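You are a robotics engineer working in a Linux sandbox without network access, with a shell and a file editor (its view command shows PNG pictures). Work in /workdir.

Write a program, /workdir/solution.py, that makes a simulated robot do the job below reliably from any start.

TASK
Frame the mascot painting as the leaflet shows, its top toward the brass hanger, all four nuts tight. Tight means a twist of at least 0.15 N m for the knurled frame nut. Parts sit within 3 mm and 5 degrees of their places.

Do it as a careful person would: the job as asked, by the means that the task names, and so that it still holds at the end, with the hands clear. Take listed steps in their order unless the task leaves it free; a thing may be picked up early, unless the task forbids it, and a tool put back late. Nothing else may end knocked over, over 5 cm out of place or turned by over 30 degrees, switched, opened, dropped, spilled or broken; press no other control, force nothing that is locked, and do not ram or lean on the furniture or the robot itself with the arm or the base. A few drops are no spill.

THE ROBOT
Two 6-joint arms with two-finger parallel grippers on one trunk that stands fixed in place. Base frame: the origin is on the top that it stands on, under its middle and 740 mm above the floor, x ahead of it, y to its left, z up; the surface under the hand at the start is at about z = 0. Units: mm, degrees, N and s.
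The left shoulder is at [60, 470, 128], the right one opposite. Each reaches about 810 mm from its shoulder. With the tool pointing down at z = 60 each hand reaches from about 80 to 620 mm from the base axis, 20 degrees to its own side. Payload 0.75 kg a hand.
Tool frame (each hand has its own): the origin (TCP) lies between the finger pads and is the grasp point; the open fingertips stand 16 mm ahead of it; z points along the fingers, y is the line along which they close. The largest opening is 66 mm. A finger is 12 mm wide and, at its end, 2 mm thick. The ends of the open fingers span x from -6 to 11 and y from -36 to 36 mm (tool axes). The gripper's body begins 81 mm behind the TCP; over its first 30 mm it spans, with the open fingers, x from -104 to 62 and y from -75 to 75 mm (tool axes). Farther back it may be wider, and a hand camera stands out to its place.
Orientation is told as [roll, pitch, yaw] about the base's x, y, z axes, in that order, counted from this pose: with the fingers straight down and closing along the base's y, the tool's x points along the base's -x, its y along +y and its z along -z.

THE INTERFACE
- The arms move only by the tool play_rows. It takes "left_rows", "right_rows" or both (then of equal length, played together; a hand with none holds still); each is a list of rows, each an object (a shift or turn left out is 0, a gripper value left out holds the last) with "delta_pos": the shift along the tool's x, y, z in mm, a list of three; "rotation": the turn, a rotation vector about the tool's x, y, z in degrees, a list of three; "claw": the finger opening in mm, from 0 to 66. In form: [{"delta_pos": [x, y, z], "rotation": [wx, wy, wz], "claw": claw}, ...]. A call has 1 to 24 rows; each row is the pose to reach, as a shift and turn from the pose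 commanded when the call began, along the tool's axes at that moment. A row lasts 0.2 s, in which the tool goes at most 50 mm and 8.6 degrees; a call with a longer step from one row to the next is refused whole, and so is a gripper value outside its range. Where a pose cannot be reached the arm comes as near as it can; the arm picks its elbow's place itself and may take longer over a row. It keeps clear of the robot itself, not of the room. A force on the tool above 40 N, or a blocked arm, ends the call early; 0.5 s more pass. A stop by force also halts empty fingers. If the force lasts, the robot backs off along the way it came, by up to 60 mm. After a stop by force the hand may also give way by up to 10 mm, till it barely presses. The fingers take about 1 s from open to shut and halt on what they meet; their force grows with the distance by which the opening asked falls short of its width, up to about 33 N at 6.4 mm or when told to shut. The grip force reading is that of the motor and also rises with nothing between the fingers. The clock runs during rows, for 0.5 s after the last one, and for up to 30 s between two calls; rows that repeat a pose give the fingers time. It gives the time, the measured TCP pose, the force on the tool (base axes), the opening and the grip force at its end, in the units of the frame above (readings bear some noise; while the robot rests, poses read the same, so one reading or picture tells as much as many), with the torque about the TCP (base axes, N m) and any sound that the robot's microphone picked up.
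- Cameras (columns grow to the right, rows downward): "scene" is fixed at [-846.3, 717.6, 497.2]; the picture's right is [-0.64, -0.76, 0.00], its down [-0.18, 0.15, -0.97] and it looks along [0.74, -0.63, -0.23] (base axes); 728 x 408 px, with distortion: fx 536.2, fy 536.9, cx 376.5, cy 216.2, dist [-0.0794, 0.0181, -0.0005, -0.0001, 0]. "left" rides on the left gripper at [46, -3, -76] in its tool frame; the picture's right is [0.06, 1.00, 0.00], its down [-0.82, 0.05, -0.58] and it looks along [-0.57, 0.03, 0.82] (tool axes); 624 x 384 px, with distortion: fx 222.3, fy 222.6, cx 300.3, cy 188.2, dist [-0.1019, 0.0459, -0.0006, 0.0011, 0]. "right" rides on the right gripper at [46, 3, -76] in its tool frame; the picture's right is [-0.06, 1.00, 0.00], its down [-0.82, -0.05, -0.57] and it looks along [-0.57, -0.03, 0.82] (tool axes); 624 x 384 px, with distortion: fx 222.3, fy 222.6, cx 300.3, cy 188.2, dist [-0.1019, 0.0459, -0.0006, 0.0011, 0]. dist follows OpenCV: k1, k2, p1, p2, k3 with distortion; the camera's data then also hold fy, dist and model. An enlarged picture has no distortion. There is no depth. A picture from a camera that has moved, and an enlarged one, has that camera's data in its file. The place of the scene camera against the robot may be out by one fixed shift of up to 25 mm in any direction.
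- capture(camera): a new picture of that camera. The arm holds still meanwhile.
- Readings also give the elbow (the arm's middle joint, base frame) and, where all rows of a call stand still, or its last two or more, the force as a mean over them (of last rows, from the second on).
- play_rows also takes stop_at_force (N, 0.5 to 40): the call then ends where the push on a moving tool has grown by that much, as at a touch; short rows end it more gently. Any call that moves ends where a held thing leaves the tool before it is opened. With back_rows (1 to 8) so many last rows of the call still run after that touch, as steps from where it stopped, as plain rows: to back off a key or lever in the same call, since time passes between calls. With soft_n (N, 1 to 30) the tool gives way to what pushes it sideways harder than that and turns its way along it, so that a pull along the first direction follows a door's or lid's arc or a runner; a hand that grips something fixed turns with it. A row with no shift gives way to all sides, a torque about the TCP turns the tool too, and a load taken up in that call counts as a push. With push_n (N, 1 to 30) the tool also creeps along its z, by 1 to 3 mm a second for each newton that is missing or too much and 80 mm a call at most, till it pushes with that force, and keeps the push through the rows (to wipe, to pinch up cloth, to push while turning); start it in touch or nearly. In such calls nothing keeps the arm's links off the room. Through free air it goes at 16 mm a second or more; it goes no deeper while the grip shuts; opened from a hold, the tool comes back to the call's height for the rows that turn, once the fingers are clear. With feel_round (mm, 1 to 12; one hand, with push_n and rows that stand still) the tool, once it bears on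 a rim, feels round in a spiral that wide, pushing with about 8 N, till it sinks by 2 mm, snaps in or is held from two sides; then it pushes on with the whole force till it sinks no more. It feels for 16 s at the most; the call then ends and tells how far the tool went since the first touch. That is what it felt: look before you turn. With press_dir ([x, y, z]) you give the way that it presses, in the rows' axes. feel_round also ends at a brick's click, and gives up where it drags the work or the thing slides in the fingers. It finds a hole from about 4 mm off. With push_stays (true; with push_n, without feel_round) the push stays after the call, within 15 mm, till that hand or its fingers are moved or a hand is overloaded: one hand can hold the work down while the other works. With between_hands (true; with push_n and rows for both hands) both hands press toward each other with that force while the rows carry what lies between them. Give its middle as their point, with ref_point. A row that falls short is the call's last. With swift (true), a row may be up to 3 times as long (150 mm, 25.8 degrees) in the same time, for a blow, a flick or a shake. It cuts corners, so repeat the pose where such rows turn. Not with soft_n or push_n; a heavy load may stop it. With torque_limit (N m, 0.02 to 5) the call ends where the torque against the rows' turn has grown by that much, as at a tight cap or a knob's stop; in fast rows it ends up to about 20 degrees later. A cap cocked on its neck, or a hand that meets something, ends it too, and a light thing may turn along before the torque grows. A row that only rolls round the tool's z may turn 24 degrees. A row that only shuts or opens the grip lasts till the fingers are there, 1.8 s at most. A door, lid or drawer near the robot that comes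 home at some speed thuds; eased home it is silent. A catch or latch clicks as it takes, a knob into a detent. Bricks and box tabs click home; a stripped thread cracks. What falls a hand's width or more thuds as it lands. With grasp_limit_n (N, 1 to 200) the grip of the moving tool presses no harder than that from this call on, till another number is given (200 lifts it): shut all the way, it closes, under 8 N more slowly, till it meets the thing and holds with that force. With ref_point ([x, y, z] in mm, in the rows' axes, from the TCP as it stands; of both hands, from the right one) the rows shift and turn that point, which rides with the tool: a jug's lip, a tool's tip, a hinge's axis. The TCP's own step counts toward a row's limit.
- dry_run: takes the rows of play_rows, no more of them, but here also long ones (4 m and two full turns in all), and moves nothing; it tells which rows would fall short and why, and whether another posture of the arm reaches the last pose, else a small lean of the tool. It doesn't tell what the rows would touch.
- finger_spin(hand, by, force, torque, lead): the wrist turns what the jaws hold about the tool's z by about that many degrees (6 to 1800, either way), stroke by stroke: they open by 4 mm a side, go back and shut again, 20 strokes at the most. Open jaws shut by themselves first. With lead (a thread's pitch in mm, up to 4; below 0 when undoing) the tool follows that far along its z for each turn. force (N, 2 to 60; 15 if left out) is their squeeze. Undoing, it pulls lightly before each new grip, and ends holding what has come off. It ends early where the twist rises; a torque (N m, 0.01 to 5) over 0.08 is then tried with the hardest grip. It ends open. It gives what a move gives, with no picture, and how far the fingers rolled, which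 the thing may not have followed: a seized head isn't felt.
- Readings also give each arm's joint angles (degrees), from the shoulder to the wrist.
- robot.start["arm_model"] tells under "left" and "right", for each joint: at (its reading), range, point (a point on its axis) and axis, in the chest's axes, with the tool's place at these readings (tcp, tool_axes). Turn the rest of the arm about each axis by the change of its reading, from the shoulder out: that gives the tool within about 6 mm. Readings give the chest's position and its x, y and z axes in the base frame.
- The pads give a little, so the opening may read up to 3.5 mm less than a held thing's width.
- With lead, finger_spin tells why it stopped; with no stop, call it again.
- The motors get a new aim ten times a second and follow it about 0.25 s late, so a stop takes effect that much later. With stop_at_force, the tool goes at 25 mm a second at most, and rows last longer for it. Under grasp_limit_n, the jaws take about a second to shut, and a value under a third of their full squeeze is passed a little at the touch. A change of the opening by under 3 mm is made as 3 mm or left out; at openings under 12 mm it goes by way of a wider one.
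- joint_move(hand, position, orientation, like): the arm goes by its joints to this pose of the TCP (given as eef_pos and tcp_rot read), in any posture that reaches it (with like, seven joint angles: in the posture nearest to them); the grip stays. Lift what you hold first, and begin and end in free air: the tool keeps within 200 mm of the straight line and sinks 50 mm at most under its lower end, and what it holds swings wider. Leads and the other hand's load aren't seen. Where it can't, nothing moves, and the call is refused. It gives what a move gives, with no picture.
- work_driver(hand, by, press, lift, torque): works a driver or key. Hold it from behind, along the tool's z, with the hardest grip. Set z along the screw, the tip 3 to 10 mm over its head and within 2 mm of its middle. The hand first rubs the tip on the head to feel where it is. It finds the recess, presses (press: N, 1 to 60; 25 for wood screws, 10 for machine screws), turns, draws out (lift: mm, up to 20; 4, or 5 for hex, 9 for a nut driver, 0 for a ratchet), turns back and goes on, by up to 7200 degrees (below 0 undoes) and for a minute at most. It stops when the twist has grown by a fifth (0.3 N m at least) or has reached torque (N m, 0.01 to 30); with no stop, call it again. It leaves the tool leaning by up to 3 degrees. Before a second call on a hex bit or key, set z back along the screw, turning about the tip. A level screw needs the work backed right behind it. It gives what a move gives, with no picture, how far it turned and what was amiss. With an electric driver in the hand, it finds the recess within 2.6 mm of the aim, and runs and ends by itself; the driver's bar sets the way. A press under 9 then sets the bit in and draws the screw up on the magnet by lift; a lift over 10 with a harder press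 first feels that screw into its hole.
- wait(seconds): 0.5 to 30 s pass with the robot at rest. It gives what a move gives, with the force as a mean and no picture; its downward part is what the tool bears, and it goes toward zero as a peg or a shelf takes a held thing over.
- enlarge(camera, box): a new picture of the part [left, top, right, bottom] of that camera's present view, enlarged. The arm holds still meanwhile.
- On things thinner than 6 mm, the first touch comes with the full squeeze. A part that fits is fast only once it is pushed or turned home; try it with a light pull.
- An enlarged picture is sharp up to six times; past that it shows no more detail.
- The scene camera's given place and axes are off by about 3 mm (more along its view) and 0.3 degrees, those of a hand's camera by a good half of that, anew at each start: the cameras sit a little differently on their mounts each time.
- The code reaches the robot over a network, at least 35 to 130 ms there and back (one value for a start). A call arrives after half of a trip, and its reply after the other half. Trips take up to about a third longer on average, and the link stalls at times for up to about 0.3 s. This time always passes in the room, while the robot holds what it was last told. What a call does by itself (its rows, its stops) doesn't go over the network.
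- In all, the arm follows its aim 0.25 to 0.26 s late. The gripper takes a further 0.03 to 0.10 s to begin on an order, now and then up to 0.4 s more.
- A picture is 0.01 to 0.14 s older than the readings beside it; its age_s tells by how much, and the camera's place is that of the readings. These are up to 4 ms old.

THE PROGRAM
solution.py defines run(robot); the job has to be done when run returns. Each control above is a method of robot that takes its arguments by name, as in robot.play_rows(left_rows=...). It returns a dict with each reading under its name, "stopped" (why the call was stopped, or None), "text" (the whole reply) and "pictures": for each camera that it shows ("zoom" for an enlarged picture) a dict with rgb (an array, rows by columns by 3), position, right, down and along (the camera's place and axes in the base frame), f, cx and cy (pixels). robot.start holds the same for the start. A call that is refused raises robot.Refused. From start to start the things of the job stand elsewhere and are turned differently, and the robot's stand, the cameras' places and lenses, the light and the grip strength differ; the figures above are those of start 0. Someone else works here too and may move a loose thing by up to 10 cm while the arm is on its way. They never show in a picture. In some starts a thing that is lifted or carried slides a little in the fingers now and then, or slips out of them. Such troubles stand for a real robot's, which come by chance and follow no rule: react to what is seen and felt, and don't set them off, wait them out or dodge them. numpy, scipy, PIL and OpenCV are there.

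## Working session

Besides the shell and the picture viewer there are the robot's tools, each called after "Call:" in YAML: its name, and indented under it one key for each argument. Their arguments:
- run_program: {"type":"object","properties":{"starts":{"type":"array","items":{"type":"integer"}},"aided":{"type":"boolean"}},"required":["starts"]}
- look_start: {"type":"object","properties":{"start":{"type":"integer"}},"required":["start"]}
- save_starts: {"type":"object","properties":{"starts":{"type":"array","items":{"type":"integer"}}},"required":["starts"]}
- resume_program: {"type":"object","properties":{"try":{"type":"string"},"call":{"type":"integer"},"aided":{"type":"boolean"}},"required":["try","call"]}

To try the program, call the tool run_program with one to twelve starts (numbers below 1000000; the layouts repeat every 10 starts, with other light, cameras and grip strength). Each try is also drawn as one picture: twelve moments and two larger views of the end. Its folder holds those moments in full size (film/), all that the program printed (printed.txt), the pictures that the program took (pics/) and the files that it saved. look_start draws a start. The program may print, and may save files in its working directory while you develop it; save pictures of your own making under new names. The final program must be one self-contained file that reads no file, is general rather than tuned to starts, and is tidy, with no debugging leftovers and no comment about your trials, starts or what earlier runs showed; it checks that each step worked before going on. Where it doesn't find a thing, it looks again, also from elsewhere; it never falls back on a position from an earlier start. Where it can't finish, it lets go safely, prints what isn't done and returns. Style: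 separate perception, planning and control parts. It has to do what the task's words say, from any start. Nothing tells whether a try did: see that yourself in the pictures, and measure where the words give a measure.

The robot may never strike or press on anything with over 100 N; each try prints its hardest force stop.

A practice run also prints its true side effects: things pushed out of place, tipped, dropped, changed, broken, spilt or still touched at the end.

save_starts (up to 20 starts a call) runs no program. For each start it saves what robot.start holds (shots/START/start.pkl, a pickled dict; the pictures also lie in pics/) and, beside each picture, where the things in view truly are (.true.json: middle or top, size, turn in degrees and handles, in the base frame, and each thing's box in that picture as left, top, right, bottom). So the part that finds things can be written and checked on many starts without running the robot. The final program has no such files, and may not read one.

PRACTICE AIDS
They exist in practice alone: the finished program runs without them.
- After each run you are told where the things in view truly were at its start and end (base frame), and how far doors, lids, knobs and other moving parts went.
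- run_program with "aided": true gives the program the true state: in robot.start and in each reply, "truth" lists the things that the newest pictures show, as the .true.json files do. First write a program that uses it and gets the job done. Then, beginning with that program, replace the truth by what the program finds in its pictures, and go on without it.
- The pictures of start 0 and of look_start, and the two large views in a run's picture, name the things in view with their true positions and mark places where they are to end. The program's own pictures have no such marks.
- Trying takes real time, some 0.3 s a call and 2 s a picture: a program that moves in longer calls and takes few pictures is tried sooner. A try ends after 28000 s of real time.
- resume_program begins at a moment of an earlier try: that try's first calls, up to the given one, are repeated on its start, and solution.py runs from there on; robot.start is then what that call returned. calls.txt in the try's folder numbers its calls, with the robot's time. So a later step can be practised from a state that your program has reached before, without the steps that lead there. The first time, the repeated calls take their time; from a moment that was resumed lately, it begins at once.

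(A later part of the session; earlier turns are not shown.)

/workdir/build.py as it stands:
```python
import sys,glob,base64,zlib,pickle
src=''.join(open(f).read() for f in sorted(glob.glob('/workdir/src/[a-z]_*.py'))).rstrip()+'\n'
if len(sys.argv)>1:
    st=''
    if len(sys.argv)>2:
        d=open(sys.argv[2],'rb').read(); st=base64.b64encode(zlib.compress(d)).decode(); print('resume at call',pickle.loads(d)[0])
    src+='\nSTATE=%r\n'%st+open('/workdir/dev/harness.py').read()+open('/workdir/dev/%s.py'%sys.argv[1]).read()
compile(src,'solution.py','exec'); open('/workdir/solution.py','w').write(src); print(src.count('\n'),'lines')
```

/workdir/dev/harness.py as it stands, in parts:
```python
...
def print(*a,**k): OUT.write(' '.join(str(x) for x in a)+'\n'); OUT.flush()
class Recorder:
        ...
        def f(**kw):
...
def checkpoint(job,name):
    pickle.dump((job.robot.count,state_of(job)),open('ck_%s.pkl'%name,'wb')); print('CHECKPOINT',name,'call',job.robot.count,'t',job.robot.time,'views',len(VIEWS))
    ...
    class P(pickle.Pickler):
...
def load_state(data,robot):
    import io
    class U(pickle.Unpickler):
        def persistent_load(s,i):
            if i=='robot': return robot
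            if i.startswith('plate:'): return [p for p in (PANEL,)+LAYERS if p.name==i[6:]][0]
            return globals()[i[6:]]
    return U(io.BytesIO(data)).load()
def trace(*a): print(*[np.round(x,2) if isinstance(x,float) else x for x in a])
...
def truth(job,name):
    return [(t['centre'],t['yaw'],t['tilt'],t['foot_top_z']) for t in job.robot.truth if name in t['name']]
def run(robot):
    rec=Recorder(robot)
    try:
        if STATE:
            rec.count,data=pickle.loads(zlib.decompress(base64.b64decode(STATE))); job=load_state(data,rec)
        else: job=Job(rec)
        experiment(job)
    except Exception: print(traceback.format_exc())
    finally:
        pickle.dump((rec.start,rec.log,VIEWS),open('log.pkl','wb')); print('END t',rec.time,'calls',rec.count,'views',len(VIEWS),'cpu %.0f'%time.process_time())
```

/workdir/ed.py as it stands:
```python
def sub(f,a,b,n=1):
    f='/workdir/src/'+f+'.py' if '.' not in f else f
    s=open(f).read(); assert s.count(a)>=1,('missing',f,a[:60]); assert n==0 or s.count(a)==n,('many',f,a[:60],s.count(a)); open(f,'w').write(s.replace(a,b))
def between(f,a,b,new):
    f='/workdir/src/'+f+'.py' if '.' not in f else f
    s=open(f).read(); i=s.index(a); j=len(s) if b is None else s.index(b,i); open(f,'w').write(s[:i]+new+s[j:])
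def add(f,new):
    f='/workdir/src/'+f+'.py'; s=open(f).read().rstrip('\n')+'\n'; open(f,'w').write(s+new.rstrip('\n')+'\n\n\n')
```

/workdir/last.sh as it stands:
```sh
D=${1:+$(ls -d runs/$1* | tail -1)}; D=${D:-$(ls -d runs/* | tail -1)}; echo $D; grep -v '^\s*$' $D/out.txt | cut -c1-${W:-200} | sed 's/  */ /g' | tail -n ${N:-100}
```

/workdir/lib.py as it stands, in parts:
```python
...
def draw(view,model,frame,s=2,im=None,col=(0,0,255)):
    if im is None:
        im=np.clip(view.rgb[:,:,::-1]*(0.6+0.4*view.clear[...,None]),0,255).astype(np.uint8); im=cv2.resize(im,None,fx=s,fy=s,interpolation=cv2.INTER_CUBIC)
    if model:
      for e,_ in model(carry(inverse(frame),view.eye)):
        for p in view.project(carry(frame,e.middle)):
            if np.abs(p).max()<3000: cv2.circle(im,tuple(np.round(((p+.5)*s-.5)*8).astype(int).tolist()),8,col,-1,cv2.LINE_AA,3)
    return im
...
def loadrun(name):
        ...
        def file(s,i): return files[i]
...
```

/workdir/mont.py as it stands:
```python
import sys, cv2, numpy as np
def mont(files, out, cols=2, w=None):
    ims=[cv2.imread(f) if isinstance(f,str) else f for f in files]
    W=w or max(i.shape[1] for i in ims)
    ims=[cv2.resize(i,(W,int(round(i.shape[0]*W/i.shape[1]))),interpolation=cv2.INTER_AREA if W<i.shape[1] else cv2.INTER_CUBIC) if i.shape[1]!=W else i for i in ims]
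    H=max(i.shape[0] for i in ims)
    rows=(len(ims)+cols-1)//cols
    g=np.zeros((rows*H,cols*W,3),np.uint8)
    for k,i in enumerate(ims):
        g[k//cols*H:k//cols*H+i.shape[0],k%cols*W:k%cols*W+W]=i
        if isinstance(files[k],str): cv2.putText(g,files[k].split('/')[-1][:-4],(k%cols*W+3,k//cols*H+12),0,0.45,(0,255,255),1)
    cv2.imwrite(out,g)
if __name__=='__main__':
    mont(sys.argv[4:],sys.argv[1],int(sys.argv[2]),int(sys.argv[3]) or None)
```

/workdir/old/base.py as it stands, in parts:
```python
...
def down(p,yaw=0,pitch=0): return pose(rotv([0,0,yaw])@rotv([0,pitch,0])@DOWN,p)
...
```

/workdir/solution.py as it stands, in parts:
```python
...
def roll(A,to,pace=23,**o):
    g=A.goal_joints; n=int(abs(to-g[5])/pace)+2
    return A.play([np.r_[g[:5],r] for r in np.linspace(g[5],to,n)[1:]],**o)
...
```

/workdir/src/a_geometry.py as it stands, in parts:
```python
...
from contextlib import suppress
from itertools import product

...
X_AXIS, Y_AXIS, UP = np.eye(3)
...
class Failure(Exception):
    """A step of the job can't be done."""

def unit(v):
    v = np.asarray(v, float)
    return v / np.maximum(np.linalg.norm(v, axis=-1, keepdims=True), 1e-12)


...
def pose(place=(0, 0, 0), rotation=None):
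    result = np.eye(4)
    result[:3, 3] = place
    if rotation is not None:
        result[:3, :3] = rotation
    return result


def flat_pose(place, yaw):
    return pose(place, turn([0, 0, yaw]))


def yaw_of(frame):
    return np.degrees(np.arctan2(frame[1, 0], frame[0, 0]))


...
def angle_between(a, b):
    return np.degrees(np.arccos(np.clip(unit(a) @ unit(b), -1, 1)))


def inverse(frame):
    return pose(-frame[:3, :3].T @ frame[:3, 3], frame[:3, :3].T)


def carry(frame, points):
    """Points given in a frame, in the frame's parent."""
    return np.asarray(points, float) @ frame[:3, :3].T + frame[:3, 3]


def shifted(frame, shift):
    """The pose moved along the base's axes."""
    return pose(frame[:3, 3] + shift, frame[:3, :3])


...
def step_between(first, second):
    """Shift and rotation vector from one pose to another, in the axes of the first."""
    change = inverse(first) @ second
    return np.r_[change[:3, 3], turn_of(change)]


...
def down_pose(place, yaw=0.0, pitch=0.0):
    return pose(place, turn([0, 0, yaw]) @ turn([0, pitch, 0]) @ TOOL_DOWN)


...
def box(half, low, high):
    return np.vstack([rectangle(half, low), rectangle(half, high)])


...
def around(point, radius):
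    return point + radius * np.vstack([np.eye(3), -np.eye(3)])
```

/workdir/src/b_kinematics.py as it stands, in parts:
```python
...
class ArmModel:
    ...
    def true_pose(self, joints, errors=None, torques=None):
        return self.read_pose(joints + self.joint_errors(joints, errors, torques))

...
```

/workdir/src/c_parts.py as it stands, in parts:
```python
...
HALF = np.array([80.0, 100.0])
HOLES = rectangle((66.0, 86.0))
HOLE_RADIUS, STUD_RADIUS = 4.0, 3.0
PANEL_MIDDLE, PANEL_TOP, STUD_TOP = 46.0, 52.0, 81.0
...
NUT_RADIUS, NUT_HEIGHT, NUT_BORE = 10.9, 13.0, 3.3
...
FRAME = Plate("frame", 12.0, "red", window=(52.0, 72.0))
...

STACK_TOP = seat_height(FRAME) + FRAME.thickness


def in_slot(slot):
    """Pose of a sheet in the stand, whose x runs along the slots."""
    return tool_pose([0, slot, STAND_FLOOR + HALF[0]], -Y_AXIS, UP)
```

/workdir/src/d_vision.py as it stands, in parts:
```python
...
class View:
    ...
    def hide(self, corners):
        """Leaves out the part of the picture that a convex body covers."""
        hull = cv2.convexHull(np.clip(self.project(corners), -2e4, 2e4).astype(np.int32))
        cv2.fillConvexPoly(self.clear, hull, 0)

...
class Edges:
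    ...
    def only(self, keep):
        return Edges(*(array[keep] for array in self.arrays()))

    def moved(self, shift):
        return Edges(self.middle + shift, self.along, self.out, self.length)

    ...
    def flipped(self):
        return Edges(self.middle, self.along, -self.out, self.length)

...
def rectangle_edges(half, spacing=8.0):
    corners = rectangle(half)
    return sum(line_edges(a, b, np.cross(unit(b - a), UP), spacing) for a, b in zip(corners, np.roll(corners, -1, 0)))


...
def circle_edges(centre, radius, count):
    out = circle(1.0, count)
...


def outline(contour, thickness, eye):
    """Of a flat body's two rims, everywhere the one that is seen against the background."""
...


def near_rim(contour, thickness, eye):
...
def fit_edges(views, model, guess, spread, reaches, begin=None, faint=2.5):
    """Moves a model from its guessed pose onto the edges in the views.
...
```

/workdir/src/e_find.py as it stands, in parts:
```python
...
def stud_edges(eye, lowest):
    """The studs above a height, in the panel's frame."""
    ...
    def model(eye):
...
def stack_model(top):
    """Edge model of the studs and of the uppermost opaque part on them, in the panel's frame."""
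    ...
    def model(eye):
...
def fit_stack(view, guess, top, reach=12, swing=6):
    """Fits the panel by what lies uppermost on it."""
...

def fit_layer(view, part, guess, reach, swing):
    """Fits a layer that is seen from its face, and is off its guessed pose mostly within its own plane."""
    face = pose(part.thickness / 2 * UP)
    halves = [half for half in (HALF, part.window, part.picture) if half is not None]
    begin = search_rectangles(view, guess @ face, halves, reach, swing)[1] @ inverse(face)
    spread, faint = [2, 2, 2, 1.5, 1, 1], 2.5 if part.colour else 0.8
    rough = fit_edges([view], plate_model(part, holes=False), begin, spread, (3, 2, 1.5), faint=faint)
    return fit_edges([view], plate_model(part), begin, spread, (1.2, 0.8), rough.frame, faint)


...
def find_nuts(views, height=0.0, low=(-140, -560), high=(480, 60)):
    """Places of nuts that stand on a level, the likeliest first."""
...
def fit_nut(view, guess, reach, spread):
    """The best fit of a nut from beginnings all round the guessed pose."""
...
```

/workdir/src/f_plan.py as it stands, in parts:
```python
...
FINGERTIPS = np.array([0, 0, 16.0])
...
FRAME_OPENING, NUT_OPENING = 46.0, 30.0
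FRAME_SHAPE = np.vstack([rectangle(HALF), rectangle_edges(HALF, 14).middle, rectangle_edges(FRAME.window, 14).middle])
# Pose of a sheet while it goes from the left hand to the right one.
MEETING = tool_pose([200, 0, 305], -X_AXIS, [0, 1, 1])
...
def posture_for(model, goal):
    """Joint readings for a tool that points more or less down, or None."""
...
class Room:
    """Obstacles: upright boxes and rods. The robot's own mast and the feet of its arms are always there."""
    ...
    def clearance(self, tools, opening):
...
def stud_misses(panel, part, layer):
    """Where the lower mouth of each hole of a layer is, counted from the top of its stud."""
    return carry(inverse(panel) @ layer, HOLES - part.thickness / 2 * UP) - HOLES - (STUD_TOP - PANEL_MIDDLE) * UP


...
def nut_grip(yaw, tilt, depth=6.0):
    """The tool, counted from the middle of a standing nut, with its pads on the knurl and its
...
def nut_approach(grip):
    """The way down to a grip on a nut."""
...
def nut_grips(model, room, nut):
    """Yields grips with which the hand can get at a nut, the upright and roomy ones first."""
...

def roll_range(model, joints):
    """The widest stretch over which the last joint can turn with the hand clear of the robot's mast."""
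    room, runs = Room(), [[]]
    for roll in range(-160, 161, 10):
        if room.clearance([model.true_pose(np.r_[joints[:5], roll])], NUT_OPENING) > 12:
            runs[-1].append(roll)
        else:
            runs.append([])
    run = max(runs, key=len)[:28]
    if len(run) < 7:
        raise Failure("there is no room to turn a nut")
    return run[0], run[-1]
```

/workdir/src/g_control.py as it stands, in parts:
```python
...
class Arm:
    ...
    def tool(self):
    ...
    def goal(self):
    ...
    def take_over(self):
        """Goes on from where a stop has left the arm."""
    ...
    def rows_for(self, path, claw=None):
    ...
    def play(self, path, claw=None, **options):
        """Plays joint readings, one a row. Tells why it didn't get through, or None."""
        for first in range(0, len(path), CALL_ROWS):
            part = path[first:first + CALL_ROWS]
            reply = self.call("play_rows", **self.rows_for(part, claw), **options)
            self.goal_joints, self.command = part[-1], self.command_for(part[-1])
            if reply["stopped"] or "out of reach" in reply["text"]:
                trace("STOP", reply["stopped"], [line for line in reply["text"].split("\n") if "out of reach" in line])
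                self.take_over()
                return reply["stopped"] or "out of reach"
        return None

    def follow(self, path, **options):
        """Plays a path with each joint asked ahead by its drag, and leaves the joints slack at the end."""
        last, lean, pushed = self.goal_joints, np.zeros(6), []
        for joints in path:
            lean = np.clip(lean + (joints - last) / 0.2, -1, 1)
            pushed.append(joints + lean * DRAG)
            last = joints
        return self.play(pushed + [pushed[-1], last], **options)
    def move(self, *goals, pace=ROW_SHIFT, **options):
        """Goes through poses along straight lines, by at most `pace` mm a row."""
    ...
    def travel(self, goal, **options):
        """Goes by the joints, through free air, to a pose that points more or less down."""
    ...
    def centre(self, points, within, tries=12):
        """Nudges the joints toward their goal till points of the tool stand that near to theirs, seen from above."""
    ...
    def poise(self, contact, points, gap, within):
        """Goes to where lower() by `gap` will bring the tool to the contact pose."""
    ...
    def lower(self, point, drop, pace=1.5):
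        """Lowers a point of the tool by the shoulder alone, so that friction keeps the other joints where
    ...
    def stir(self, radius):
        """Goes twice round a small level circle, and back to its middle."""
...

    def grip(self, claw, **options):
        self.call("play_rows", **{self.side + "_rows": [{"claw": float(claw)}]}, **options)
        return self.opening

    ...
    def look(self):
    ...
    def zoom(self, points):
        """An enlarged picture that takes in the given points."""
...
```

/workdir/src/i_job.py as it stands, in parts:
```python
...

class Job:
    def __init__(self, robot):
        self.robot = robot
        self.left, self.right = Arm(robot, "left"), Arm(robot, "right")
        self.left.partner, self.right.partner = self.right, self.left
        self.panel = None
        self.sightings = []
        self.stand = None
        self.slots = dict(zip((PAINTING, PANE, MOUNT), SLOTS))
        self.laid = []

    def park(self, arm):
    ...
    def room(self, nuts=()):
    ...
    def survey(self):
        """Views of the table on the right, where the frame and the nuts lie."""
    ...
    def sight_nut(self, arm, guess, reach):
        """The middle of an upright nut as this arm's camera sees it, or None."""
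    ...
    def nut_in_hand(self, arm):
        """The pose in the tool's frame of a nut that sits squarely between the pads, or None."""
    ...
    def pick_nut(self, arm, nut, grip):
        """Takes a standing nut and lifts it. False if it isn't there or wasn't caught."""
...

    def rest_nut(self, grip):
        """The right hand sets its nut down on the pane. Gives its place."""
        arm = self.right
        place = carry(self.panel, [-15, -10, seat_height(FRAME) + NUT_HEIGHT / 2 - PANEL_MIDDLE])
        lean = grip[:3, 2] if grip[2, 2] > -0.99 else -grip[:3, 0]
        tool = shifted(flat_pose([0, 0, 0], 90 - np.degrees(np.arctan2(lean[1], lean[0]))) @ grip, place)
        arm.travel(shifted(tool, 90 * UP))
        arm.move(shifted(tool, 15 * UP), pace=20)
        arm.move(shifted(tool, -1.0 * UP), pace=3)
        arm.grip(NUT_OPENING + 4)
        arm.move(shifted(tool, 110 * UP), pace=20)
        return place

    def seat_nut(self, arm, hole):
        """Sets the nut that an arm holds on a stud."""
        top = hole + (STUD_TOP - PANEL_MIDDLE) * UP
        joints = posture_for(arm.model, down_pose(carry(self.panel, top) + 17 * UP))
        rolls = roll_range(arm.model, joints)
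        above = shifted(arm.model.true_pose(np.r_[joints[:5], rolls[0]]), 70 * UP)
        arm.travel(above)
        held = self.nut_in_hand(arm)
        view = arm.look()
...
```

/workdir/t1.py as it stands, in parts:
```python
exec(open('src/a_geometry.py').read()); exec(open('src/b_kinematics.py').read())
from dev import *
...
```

```bash
cd /workdir && W=300 sh last.sh | grep -v CHECK; tail -2 runs/022_start4/calls.txt
```

```text
runs/023_start4
in hand 0 1.0 [ 0.93 0.76 11.15] [-0.01 -0. -1. ]
gripped [ 0.2 -0.2 11.1] q6 -160.2 -0.07 [-2. -2.6 0.3] -0.02 19.2 ['5.08 times; it has an f, cx and cy of its own']
fast [ 1.6 0.5 10.9] q6 39.4 -0.55 [0. 0.1 0.4] 0.11 19.2 []
STOP stopped in row 16 (right hand): the torque grew by the amount asked; the commanded pose is now the measured one []
slow [ 0.1 -0.2 10.4] q6 126.5 -0.1 [1.1 3.7 1.2] -0.01 19.2 []
again [-0.3 0.3 10.4] q6 0.5 0.46 [0.6 3.2 0.2] -0.1 20.4 []
0 [-0.2 0.3 10.4] q6 2.0 -1.02 [1.2 2.7 0.4] 0.36 20.4 []
1 [-0.2 0.4 10.4] q6 4.8 -1.22 [1.2 4.4 2.6] 0.31 20.7 []
2 [-0.7 -0.6 10.6] q6 8.1 -0.94 [-1.4 -2.8 -0.5] 0.25 20.7 []
3 [-0.7 -0.6 10.6] q6 11.2 -0.85 [-0.4 -0.4 -0.4] 0.28 20.7 []
[([225.0, -39.0, 79.0], 100.0, 0, [72.0, 85.0])] [([175.0, 48.0, 61.0], -91.0, 0, [40.0, 81.0])]
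4 [-0.7 -0.6 10.7] q6 14.0 -0.96 [-0.5 -0.2 -0.2] 0.26 20.7 []
5 [-0.7 -0.6 10.7] q6 17.1 -0.9 [ 0.6 -0.4 -0.9] 0.21 20.7 []
6 [-0.7 -0.6 10.7] q6 20.3 -0.7 [ 0.7 0.2 -0.4] 0.19 20.7 []
7 [-0.7 -0.6 10.7] q6 23.6 -0.43 [ 0.4 -1.1 -0.1] 0.11 20.7 []
[([225.0, -39.0, 79.0], 100.0, 0, [72.0, 85.0])] [([175.0, 48.0, 61.0], -91.0, 0, [40.0, 81.0])]
8 [-0.6 -0.6 10.7] q6 26.3 -0.66 [-0.5 -1.1 -0.4] 0.11 20.4 []
9 [-0.8 -0.6 10.7] q6 29.7 -0.33 [-0.6 -0.4 -0.9] -0.05 20.0 []
10 [-0.9 -0.7 10.7] q6 32.4 -0.57 [-0.7 -0.5 2.2] 0.08 19.6 []
11 [-0.9 -0.7 10.7] q6 35.2 -0.82 [ 0.3 0.3 -0.4] 0.19 19.2 []
[([225.0, -39.0, 79.0], 100.0, 0, [72.0, 85.0])] [([175.0, 48.0, 61.0], -91.0, 0, [40.0, 81.0])]
12 [-0.8 -0.8 10.7] q6 38.0 -0.98 [ 0.8 -0.5 -0.2] 0.28 19.6 []
13 [-0.9 -0.9 10.7] q6 40.8 -1.22 [-0.7 -1.2 0.4] 0.39 19.6 []
14 [-1.2 -1.1 10.7] q6 44.0 -0.99 [ 0.2 -0.5 -0.3] 0.44 20.0 []
15 [-1.4 -0.9 10.6] q6 46.9 -1.09 [0.2 1.3 2.1] 0.43 20.0 []
[([225.0, -39.0, 79.0], 98.0, 0, [72.0, 85.0])] [([175.0, 48.0, 61.0], -91.0, 0, [40.0, 81.0])]
END t 518.2 calls 337 views 5 cpu 1
327 523.7 s play_rows
328 523.8 s enlarge
```

```bash
cd /workdir && python3 - <<'E'
from ed import *
sub('a_geometry','''def unit(v)''','''class Dropped(Failure):
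    """A hand has lost what it held."""


def unit(v)''')
sub('g_control','''                self.take_over()
                return reply["stopped"] or "out of reach"
        return None
''','''                self.take_over()
                if "left the tool" in (reply["stopped"] or ""):
                    raise Dropped(f"the {self.side} hand lost what it held")
                return reply["stopped"] or "out of reach"
        return None

    def can_reach(self, goals):
        """Whether the robot would let the arm go through poses that point more or less down."""
        path = [posture_for(self.model, goal) for goal in goals]
        return all(joints is not None for joints in path) and "fall short" not in self.robot.dry_run(**self.rows_for(path))["text"]
''')
sub('g_control','''    def grip(''','''    def roll(self, angle, pace=23.0, **options):
        """Turns the last joint alone, to the given reading."""
        first = self.goal_joints
        return self.play(list(np.linspace(first, np.r_[first[:5], angle], 2 + int(abs(angle - first[5]) / pace))[1:]), **options)

    def grip(''')
sub('f_plan','''    run = max(runs, key=len)[:28]
    if len(run) < 7:
        raise Failure("there is no room to turn a nut")
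    return run[0], run[-1]''','''    run = max(runs, key=len)
    if len(run) < 13:
        raise Failure("there is no room to turn a nut")
    return run[0], run[0] + (run[-1] - run[0]) // 60 * 60''')
sub('f_plan',"# Pose of a sheet while",'''# Height of the tool over a stud's top while it turns the nut: the fingertips stay just off the frame.
TURNING_HEIGHT = STACK_TOP + 2.5 + FINGERTIPS[2] - STUD_TOP
# Pose of a sheet while''')
sub('c_parts','''def in_slot''','''STUD_TOPS = HOLES + (STUD_TOP - PANEL_MIDDLE) * UP


def in_slot''')
sub('c_parts','FRAME.thickness\n\n\nSTUD_TOPS','FRAME.thickness\nSTUD_TOPS')
sub('f_plan',"- HOLES - (STUD_TOP - PANEL_MIDDLE) * UP","- STUD_TOPS")
sub('e_find','''def fit_layer(''','''def fit_stud(view, panel, top):
    """Fits the top of one stud, first by the corner of the frame around it."""
    def corner(eye):
        return [(edges.moved(-top), colour) for edges, colour in stack_model(FRAME)(eye + top)]

    def stud(eye):
        return [(stud_edges(eye + top, STACK_TOP).moved(-top) + circle_edges(np.zeros(3), STUD_RADIUS - 1, 10), None)]

    rough = fit_edges([view], corner, panel @ pose(top), [2, 2, 1, 0.2, 0.2, 0.5], (4, 3, 2, 1.2))
    fine = fit_edges([view], stud, rough.frame, [0.7, 0.7, 0.1, 0.02, 0.02, 0.02], (1.5, 1, 0.5))
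    return fine if fine.quality > 0.6 else rough


def fit_layer(''')
between('i_job',"    def seat_nut(",None,'''    def fetch_nut(self):
        """The right hand picks a nut off the table. Gives its grip, or None."""
        arm = self.right
        nuts = find_nuts(self.survey())
        for guess in nuts:
            arm.travel(down_pose([np.clip(guess[0] - 30, 10, 270), -260, 330]))
            nut = self.sight_nut(arm, guess, 10)
            if nut is None:
                continue
            others = [other for other in nuts[:4 - len(self.tight)] if other is not guess]
            for grip in islice(nut_grips(arm.model, self.room(others), nut), 25):
                if arm.can_reach(nut_approach(shifted(grip, nut))):
                    return grip if self.pick_nut(arm, nut, grip) else None
        return None

    def get_nut(self, arm):
        """Gets a nut squarely into an arm's fingers; by way of the pane where the right hand can't keep it."""
        if self.resting is None:
            grip = self.fetch_nut()
            if grip is None:
                return False
            if arm is self.right and angle_between(grip[:3, 2], -UP) < 5:
                return True
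            self.resting = self.rest_nut(self.right, grip)
        self.park(arm.partner)
        place, self.resting = self.resting, None
        return any(self.pick_nut(arm, place, nut_grip(yaw if arm is self.right else -yaw, 0)) for yaw in (90, 45, 135))

    def seat_nut(self, arm, top):
        """Sets the nut that an arm holds on a stud. Gives the stud's top as that arm knows it, or None."""
        joints = posture_for(arm.model, down_pose(carry(self.panel, top) + 90 * UP, self.yaw_for(arm)))
        first, last = roll_range(arm.model, joints)
        rolled = [arm.model.true_pose(np.r_[joints[:5], roll]) for roll in range(first, last + 1, 10)]
        arm.travel(min(rolled, key=lambda tool: tool[:3, 0] @ self.panel[:3, :3] @ -top))
        view = arm.look()
        view.hide(carry(arm.tool, box((13, 13), 2, 20)))
        stack = fit_stack(view, self.panel, FRAME)
        trace("stack", view.number, first, last, round(stack.quality, 2), stack.in_sight, step_between(self.panel, stack.frame))
        self.panel = stack.frame
        arm.roll(first)
        upright = pose(carry(self.panel, top), rolled[0][:3, :3])
        arm.move(upright @ pose([-15, 0, -40]), pace=15)
        view = arm.zoom(around(upright[:3, 3], 28))
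        view.hide(carry(arm.tool, box((13, 13), 2, 20)))
        stud, held = fit_stud(view, self.panel, top), self.nut_in_hand(arm)
        trace("stud", view.number, round(stud.quality, 2), stud.in_sight, (stud.frame - upright)[:3, 3])
        if held is None or stud.quality < 0.5:
            return None
        mouth = carry(held, -NUT_HEIGHT / 2 * UP)
        stud = stud.frame[:3, 3]
        arm.poise(pose(stud, upright[:3, :3]) @ pose(-mouth), mouth[None], 4, 0.6)
        arm.lower(mouth, 9)
        trace("lowered", carry(arm.tool, mouth) - stud)
        if carry(arm.tool, mouth)[2] > stud[2] - 1:
            arm.stir(1.2)
            trace("stirred", carry(arm.tool, mouth) - stud)
        return stud

    def screw_down(self, arm, stud):
        """Turns a nut down, stroke by stroke, till it stands on the frame and has twice borne the torque."""
        first, last = roll_range(arm.model, arm.goal_joints)
        borne, gap, axis = 0, np.inf, stud
        for _ in range(30):
            pace = 3 if borne else 10 if gap < 2.5 else 23
            stopped = arm.roll(min(last, first + 24 * pace) if borne else last, pace, torque_limit=PROOF_TORQUE if borne else TIGHT)
            borne = borne + 1 if "torque" in (stopped or "") else 0
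            arm.grip(NUT_OPENING)
            nut = self.sight_nut(arm, axis + UP * min(gap + STACK_TOP + NUT_HEIGHT / 2 - STUD_TOP, 3), 0)
            if nut is None:
                return False
            gap = nut[2] - NUT_HEIGHT / 2 - stud[2] + STUD_TOP - STACK_TOP
            trace("stroke", borne, round(gap, 2), arm.joints[5].round(), arm.tool[:3, 3] - stud)
            if borne >= 2 and gap < 2:
                return True
            arm.roll(first)
            axis = np.r_[(axis[:2] + nut[:2]) / 2, stud[2]]
            arm.move(down_pose(axis + TURNING_HEIGHT * UP, yaw_of(arm.goal) + 180), pace=4)
            arm.centre(np.zeros(3), 1.2, 4)
            arm.grip(0)
        return False

    def yaw_for(self, arm):
        return 90 if arm is self.right else -90

    def fasten(self, top):
        """Puts a nut on a stud and tightens it, with the arm that reaches it best."""
        joints = posture_for(self.right.model, down_pose(carry(self.panel, top) + 90 * UP, 90))
        arm = self.left if joints is None or joints[2] < 25 else self.right
        for _ in range(6):
            with suppress(Dropped):
                if not self.get_nut(arm):
                    continue
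                checkpoint(self, "nut%d" % len(self.tight))
                stud = self.seat_nut(arm, top)
                if stud is None:
                    arm.move(shifted(arm.goal, 60 * UP))
                    self.resting = self.rest_nut(arm, nut_grip(0, 0))
                    continue
                if self.screw_down(arm, stud):
                    self.tight.append(top)
            arm.grip(NUT_OPENING)
            arm.move(shifted(arm.goal, max(180 - arm.goal[2, 3], 0) * UP), pace=20)
            self.park(arm)
            if any(top is done for done in self.tight):
                return
        raise Failure("a nut could not be screwed on")
''')
sub('i_job','''    def rest_nut(self, grip):
        """The right hand sets its nut down on the pane. Gives its place."""
        arm = self.right
''','''    def rest_nut(self, arm, grip):
        """Sets a nut down on the pane, and gives its place."""
''')
sub('i_job',"90 - np.degrees(np.arctan2(lean","self.yaw_for(arm) - np.degrees(np.arctan2(lean")
sub('i_job',"        self.laid = []\n","        self.laid, self.tight = [], []\n        self.resting = None\n")
sub('i_job',"class Job:","TIGHT, PROOF_TORQUE = 0.15, 0.2\n\n\nclass Job:")
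sub('a_geometry',"import product","import islice, product")
sub('/workdir/dev/harness.py',"job=load_state(data,rec)","job=load_state(data,rec); [job.__dict__.setdefault(k,v) for k,v in dict(tight=[],resting=None).items()]")
E
cat > dev/x9.py <<'E'
def experiment(job):
    job.park(job.left)
    for i in (0,2,1,3):
        job.fasten(STUD_TOPS[i]); print([t for t in truth(job,'nut') if t[0][2]>50],truth(job,'back'))
E
python3 build.py x9 runs/021_start4/ck_framed.pkl
```

```text
resume at call 241
1774 lines
```

Call:
resume_program:
  try: "021_start4"
  call: 241
  aided: true

```text
start 4: the program ran to its end; ended at 420 s after 28 calls; force stops 0; side effects: pf nut0 is still touched; picture: runs/024_start4/film.png
truly, at the start (base frame, mm): mascot painting middle [177.0, 211.0, 86.0], turned -9.0 degrees; cream window mount middle [193.0, 306.0, 86.0], turned -9.0 degrees; clear acrylic pane middle [185.0, 258.0, 86.0], turned -9.0 degrees; red picture frame middle [215.0, -186.0, 6.0], turned -70.0 degrees; knurled frame nut middle [56.0, -112.0, 7.0], turned -102.0 degrees; knurled frame nut middle [76.0, -179.0, 7.0], turned -96.0 degrees; knurled frame nut middle [-2.0, -222.0, 7.0], turned -123.0 degrees; knurled frame nut middle [133.0, -340.0, 7.0], turned -87.0 degrees; leaflet middle [452.0, 186.0, 133.0], turned -76.0 degrees; frame back panel middle [174.0, 50.0, 61.0], turned -90.0 degrees; slotted sheet stand middle [185.0, 257.0, 13.0], turned -99.0 degrees
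truly, at the end (base frame, mm): mascot painting middle [159.0, 48.0, 54.0], turned -90.0 degrees; cream window mount middle [159.0, 48.0, 56.0], turned -90.0 degrees; clear acrylic pane middle [160.0, 48.0, 59.0], turned -90.0 degrees; red picture frame middle [160.0, 48.0, 67.0], turned -90.0 degrees; knurled frame nut middle [93.0, -37.0, 85.0], turned 17.0 degrees; knurled frame nut middle [76.0, -179.0, 7.0], turned -96.0 degrees; knurled frame nut middle [-2.0, -222.0, 7.0], turned -123.0 degrees; knurled frame nut middle [133.0, -340.0, 7.0], turned -87.0 degrees; frame back panel middle [174.0, 49.0, 61.0], turned -90.0 degrees; slotted sheet stand middle [185.0, 262.0, 13.0], turned -99.0 degrees; leaflet middle [452.0, 186.0, 133.0], turned -76.0 degrees
```

```bash
cd /workdir && N=500 W=150 sh last.sh | grep -v CHECK | head -75
```

```text
runs/024_start4
nut 3 0.94 36 [0.86 0.82 2. ]
nut 4 0.94 36 [-1.45 0.1 -0.14]
nut 5 0.97 36 [ 0.03 0.12 -0.13]
at nut r t403 p [ 50.5 -108.9 18.2] dp [-1. 0.1 -1. ] dq [ 0.1 0.12 0.05 0.13 -0.21 0.01] F [-0.5 0.7 -1.7] M [ 0.08 -0.03 -0.04] w 30.0
stack 6 -40 140 0.7 64 [-1.6 0.99 1.22 -0.22 -0.2 0.04]
in hand 8 1.0 [-2.61 0.82 11.2 ] [ 0.02 0. -1. ]
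stud 7 1.0 20 [ 0.03 0.25 -0.1 ]
lowered [-0.74 0.52 -3.08]
Traceback (most recent call last):
 File "solution.py", line 1767, in run
 experiment(job)
 ~~~~~~~~~~^^^^^
 File "solution.py", line 1774, in experiment
 job.fasten(STUD_TOPS[i]); print([t for t in truth(job,'nut') if t[0][2]>50],truth(job,'back'))
 ~~~~~~~~~~^^^^^^^^^^^^^^
 File "solution.py", line 1700, in fasten
 if self.screw_down(arm, stud):
 ~~~~~~~~~~~~~~~^^^^^^^^^^^
 File "solution.py", line 1662, in screw_down
 first, last = roll_range(arm.model, arm.goal_joints)
 ~~~~~~~~~~^^^^^^^^^^^^^^^^^^^^^^^^^^^^
 File "solution.py", line 1066, in roll_range
 raise Failure("there is no room to turn a nut")
<run_path>.Failure: there is no room to turn a nut
END t 419.5 calls 269 views 9 cpu 2
```

```bash
cd /workdir && python3 - <<'E'
from ed import *
between('f_plan',"def roll_range(",None,'''def roll_range(model, joints):
    """The widest stretch over which the last joint can turn with the hand clear of the robot's mast."""
    room, runs = Room(), [[]]
    for roll in range(-170, 171, 10):
        if room.clearance([model.true_pose(np.r_[joints[:5], roll])], NUT_OPENING) > 2:
            runs[-1].append(roll)
        else:
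            runs.append([])
    run = max(runs, key=len)[1:-1]
    if len(run) < 4:
        raise Failure("there is no room to turn a nut")
    return run[0], run[-1]


''')
sub('i_job','''    def seat_nut(self, arm, top):''','''    def seat_nut(self, arm, top, first, last):''')
sub('i_job','''        first, last = roll_range(arm.model, joints)
''','')
sub('i_job','''        first, last = roll_range(arm.model, arm.goal_joints)
''','')
sub('i_job',"def screw_down(self, arm, stud)","def screw_down(self, arm, stud, first, last)")
sub('i_job',"self.seat_nut(arm, top)","self.seat_nut(arm, top, *rolls)")
sub('i_job',"self.screw_down(arm, stud)","self.screw_down(arm, stud, *rolls)")
sub('i_job','''< 25 else self.right
''','''< 25 else self.right
        rolls = roll_range(arm.model, posture_for(arm.model, down_pose(carry(self.panel, top) + TURNING_HEIGHT * UP, self.yaw_for(arm))))
''')
E
cat > dev/x9.py <<'E'
def experiment(job):
    job.park(job.left); R=job.right
    for dx in (0,-10,-20):
        q=posture_for(R.model,down_pose(carry(job.panel,STUD_TOPS[0])+[dx,0,10],90))
        import re
        t=R.robot.dry_run(**R.rows_for([np.r_[q[:5],r] for r in range(160,-161,-20)]))['text']; print(dx,t[:200])
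    for i in (0,2,1,3):
        job.fasten(STUD_TOPS[i]); print([t for t in truth(job,'nut') if t[0][2]>50],truth(job,'back'))
E
python3 build.py x9 runs/021_start4/ck_framed.pkl
```

```text
resume at call 241
1777 lines
```

Call:
resume_program:
  try: "021_start4"
  call: 241
  aided: true

```text
start 4: the program ran to its end; ended at 573 s after 143 calls; force stops 0; side effects: none; picture: runs/025_start4/film.png
truly, at the start (base frame, mm): mascot painting middle [177.0, 211.0, 86.0], turned -9.0 degrees; cream window mount middle [193.0, 306.0, 86.0], turned -9.0 degrees; clear acrylic pane middle [185.0, 258.0, 86.0], turned -9.0 degrees; red picture frame middle [215.0, -186.0, 6.0], turned -70.0 degrees; knurled frame nut middle [56.0, -112.0, 7.0], turned -102.0 degrees; knurled frame nut middle [76.0, -179.0, 7.0], turned -96.0 degrees; knurled frame nut middle [-2.0, -222.0, 7.0], turned -123.0 degrees; knurled frame nut middle [133.0, -340.0, 7.0], turned -87.0 degrees; leaflet middle [452.0, 186.0, 133.0], turned -76.0 degrees; frame back panel middle [174.0, 50.0, 61.0], turned -90.0 degrees; slotted sheet stand middle [185.0, 257.0, 13.0], turned -99.0 degrees
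truly, at the end (base frame, mm): mascot painting middle [160.0, 48.0, 54.0], turned -90.0 degrees; cream window mount middle [160.0, 48.0, 56.0], turned -90.0 degrees; clear acrylic pane middle [160.0, 48.0, 59.0], turned -90.0 degrees; red picture frame middle [160.0, 48.0, 67.0], turned -90.0 degrees; knurled frame nut middle [101.0, -141.0, 10.0], turned -2.0 degrees; knurled frame nut middle [76.0, -179.0, 7.0], turned -96.0 degrees; knurled frame nut middle [5.0, -93.0, 10.0], turned 34.0 degrees; knurled frame nut middle [133.0, -340.0, 7.0], turned -87.0 degrees; slotted sheet stand middle [185.0, 262.0, 13.0], turned -99.0 degrees; frame back panel middle [174.0, 49.0, 61.0], turned -90.0 degrees; leaflet middle [452.0, 186.0, 133.0], turned -76.0 degrees
```

```bash
cd /workdir && N=500 W=150 sh last.sh | grep -v 'CHECK\|^nut' | head -90
```

```text
runs/025_start4
0 right hand would fall short: row 13, 14, 15, 16, 17 (row 13: the arm would meet the robot's body; short by 0.0 mm and 17.0 degrees; another posture 
-10 right hand would fall short: row 12, 13, 14, 15, 16, 17 (row 12: the arm would meet the robot's body; short by 0.0 mm and 6.0 degrees; another pos
-20 right hand would fall short: row 8, 9, 10, 11, 12, 13, 14, 15, 16, 17 (row 8: the arm would meet the robot's body; short by 0.0 mm and 21.0 degree
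at nut r t404 p [ -9. -219. 18.4] dp [-1.3 -1. -1.2] dq [ 0.15 0.07 0.25 0.32 -0.38 -0.42] F [-1. -0.2 -2. ] M [ 0.13 0.03 -0.05] w 30.0
stack 6 -30 160 0.8 66 [-3.15 -0.43 2.52 -0.24 -0.26 -0.13]
in hand 8 1.0 [-2.98 0.53 12.12] [-0.03 0. -1. ]
stud 7 1.0 21 [ 1.85 1.12 -0.95]
lowered [-0.24 0.26 -1.69]
at nut r t452 p [ 51.3 -109. 18.7] dp [-0.1 -0.1 -0.5] dq [-0.11 0.08 0. 0.27 -0.01 -0.28] F [-0.8 0.5 -0.3] M [ 0.08 -0.03 -0.06] w 30.0
at nut r t476 p [ 53.5 -109.2 19.2] dp [ 0.9 -0.7 -0.1] dq [-0.14 -0.05 0.11 0.02 0.01 -0.06] F [ 0.1 -0.3 -0.2] M [ 0.08 -0.03 -0.01] w 30.0
at nut r t500 p [ 52.4 -108.6 19.4] dp [-0.2 -0.2 0.1] dq [-0.08 0. -0.02 0.27 0.09 -0.06] F [-0.2 1.5 -1. ] M [ 0.04 -0.03 -0.05] w 30.0
at nut r t545 p [ 111.6 -122.5 18.9] dp [-0.1 -0.7 -0.3] dq [-0.11 -0.08 0.19 0.25 -0.11 -0.27] F [-0.4 -3.2 -1.7] M [ 0.04 -0.01 -0.01] w 30.0
stack 40 -30 160 0.8 66 [-0.8 -1.95 1.27 0. 0.04 0.29]
in hand 42 0.96 [-0.2 0.65 12.47] [-0.01 -0. -1. ]
stud 41 0.79 24 [ 1.1 2.19 -0.55]
lowered [-0.4 0.81 -2.92]
Traceback (most recent call last):
 File "solution.py", line 1766, in run
 experiment(job)
 ~~~~~~~~~~^^^^^
 File "solution.py", line 1777, in experiment
 job.fasten(STUD_TOPS[i]); print([t for t in truth(job,'nut') if t[0][2]>50],truth(job,'back'))
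 ~~~~~~~~~~^^^^^^^^^^^^^^
 File "solution.py", line 1706, in fasten
 raise Failure("a nut could not be screwed on")
<run_path>.Failure: a nut could not be screwed on
END t 572.9 calls 384 views 44 cpu 9
```

```bash
cd /workdir && N=500 W=150 sh last.sh | grep  '^nut' | sed -n '1,12p;$p' ; python3 - <<'E'
from lib import *
st,log,V=loadrun('025')
mont([V.file(i) for i in (6,7,8,9,15,16,41,42,43)],'m.png',3,480)
E
```

```text
nut 3 0.86 36 [0.29 1.31 2.31]
nut 4 1.0 36 [-1.89 0.44 0.01]
nut 5 1.0 36 [-0.17 0.2 -0.17]
nut 9 0.44 34 [-1.01 1.12 0.71]
nut 13 0.94 36 [0.77 0.62 2. ]
nut 14 0.94 36 [-1.49 0.28 -0.13]
nut 15 0.97 36 [ 0.09 0.26 -0.1 ]
nut 19 0.97 36 [0.48 0.96 2.06]
nut 20 0.97 36 [-1.54 0.1 -0.01]
nut 21 0.97 36 [-0.3 0.42 -0.17]
nut 25 0.97 36 [0.18 1.14 1.44]
nut 26 0.97 36 [-1.4 0.18 0.56]
nut 43 0.28 36 [0.78 2.85 1.48]
```

View /workdir/m.png

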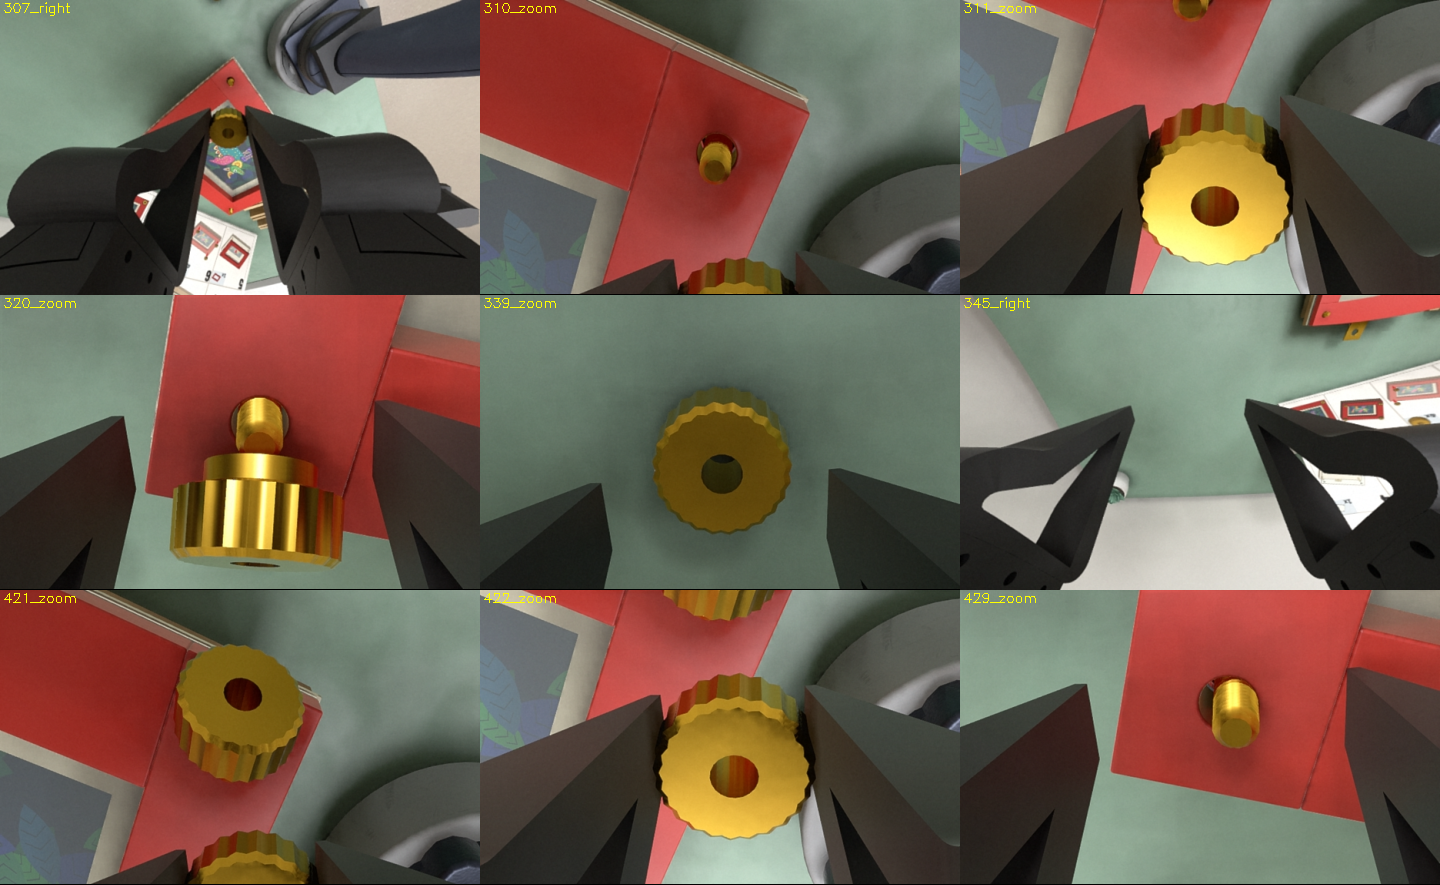

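```bash
cd /workdir && cat > t7.py <<'E'
from lib import *
ims=[]
for run,i,k in (('022',7,1),('024',7,0),('025',7,0),('025',43,0)):
    st,log,V=loadrun(run); v=V[i]; top=STUD_TOPS[k]; P=flat_pose([157.5,49.5,46],-0.7)
    if i==7: v.hide(carry(v.tool, box((13, 13), 2, 20)))
    contour=rectangle_edges(HALF,3)+rectangle_edges(FRAME.window,3).flipped(); contour=contour.only(np.linalg.norm(contour.middle-HOLES[k],axis=1)<50).moved(-HOLES[k])
    mid=(STACK_TOP-6-STUD_TOP)*UP
    red=lambda eye:[(outline(contour,12,eye-mid).moved(mid),'red')]
    rim=lambda eye:[(near_rim(contour+circle_edges(np.zeros(3),4,12),12,eye-mid).moved(mid),None)]
    stud=lambda eye:[(stud_edges(eye + top, STACK_TOP).moved(-top) + circle_edges(np.zeros(3), STUD_RADIUS - 1, 10), None)]
    g=P@pose(top); sp=[3,3,3,.3,.3,1]
    a=fit_edges([v],red,g,sp,(6,4,3,2,1.2,.7)); b=fit_edges([v],rim,g,sp,(1,.6,.4),a.frame); c=fit_edges([v],stud,b.frame,[.7,.7,.02,.02,.02,.02],(1.5,1,.5))
    print(run,[(round(f.quality,2),f.frame[:3,3]) for f in (a,b,c)])
    ims.append(draw(v,stud,c.frame,1,draw(v,rim,b.frame,1,col=(255,255,0)),col=(0,255,0)))
mont(ims,'m.png',2,624)
st,log,V=loadrun('022')
for i in range(8,17):
    v=V[i]; f=fit_nut(v,v.tool@inverse(nut_grip(0,0))@pose([0,0,-4]),0,[3,3,3,1,1,.01]); print(f.frame[:3,3],end='')
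for run in ('024','025'):
    st,log,V=loadrun(run); v=V[8]; f=fit_nut(v,v.tool@inverse(nut_grip(0,0)),0,[3,3,3,1,10,.01]); print('\n',run,f.quality,(inverse(v.tool)@f.frame)[:3,2:].T)
E
python3 t7.py
```

```text
022 [(np.float64(0.97), array([222.3 , -39.68,  76.78])), (np.float64(0.83), array([223.51, -38.43,  81.15])), (np.float64(1.0), array([223.25, -38.2 ,  81.15]))]
024 [(np.float64(0.87), array([ 89.52, -34.57,  78.07])), (np.float64(0.79), array([ 90.06, -36.23,  81.79])), (np.float64(1.0), array([ 89.82, -35.31,  81.8 ]))]
025 [(np.float64(0.88), array([ 88.92, -33.58,  73.76])), (np.float64(0.64), array([ 89.76, -35.83,  80.09])), (np.float64(1.0), array([ 89.68, -35.03,  80.09]))]
025 [(np.float64(0.84), array([ 91.36, -36.26,  81.32])), (np.float64(0.89), array([ 91.31, -36.12,  81.67])), (np.float64(0.76), array([ 92.24, -35.7 ,  81.67]))]
[223.23 -38.37  85.12][225.45 -37.13  84.46][224.87 -38.01  83.52][224.54 -38.17  82.58][224.24 -38.42  81.59][224.34 -38.67  80.43][224.6  -38.45  79.97][224.59 -37.58  79.59][224.17 -38.13  79.29]
 024 1.0 [[ 0.02 -0.   -1.  ]
 [-2.59  0.85 11.1 ]]

 025 1.0 [[-0.04  0.   -1.  ]
 [-2.92  0.54 12.04]]
```

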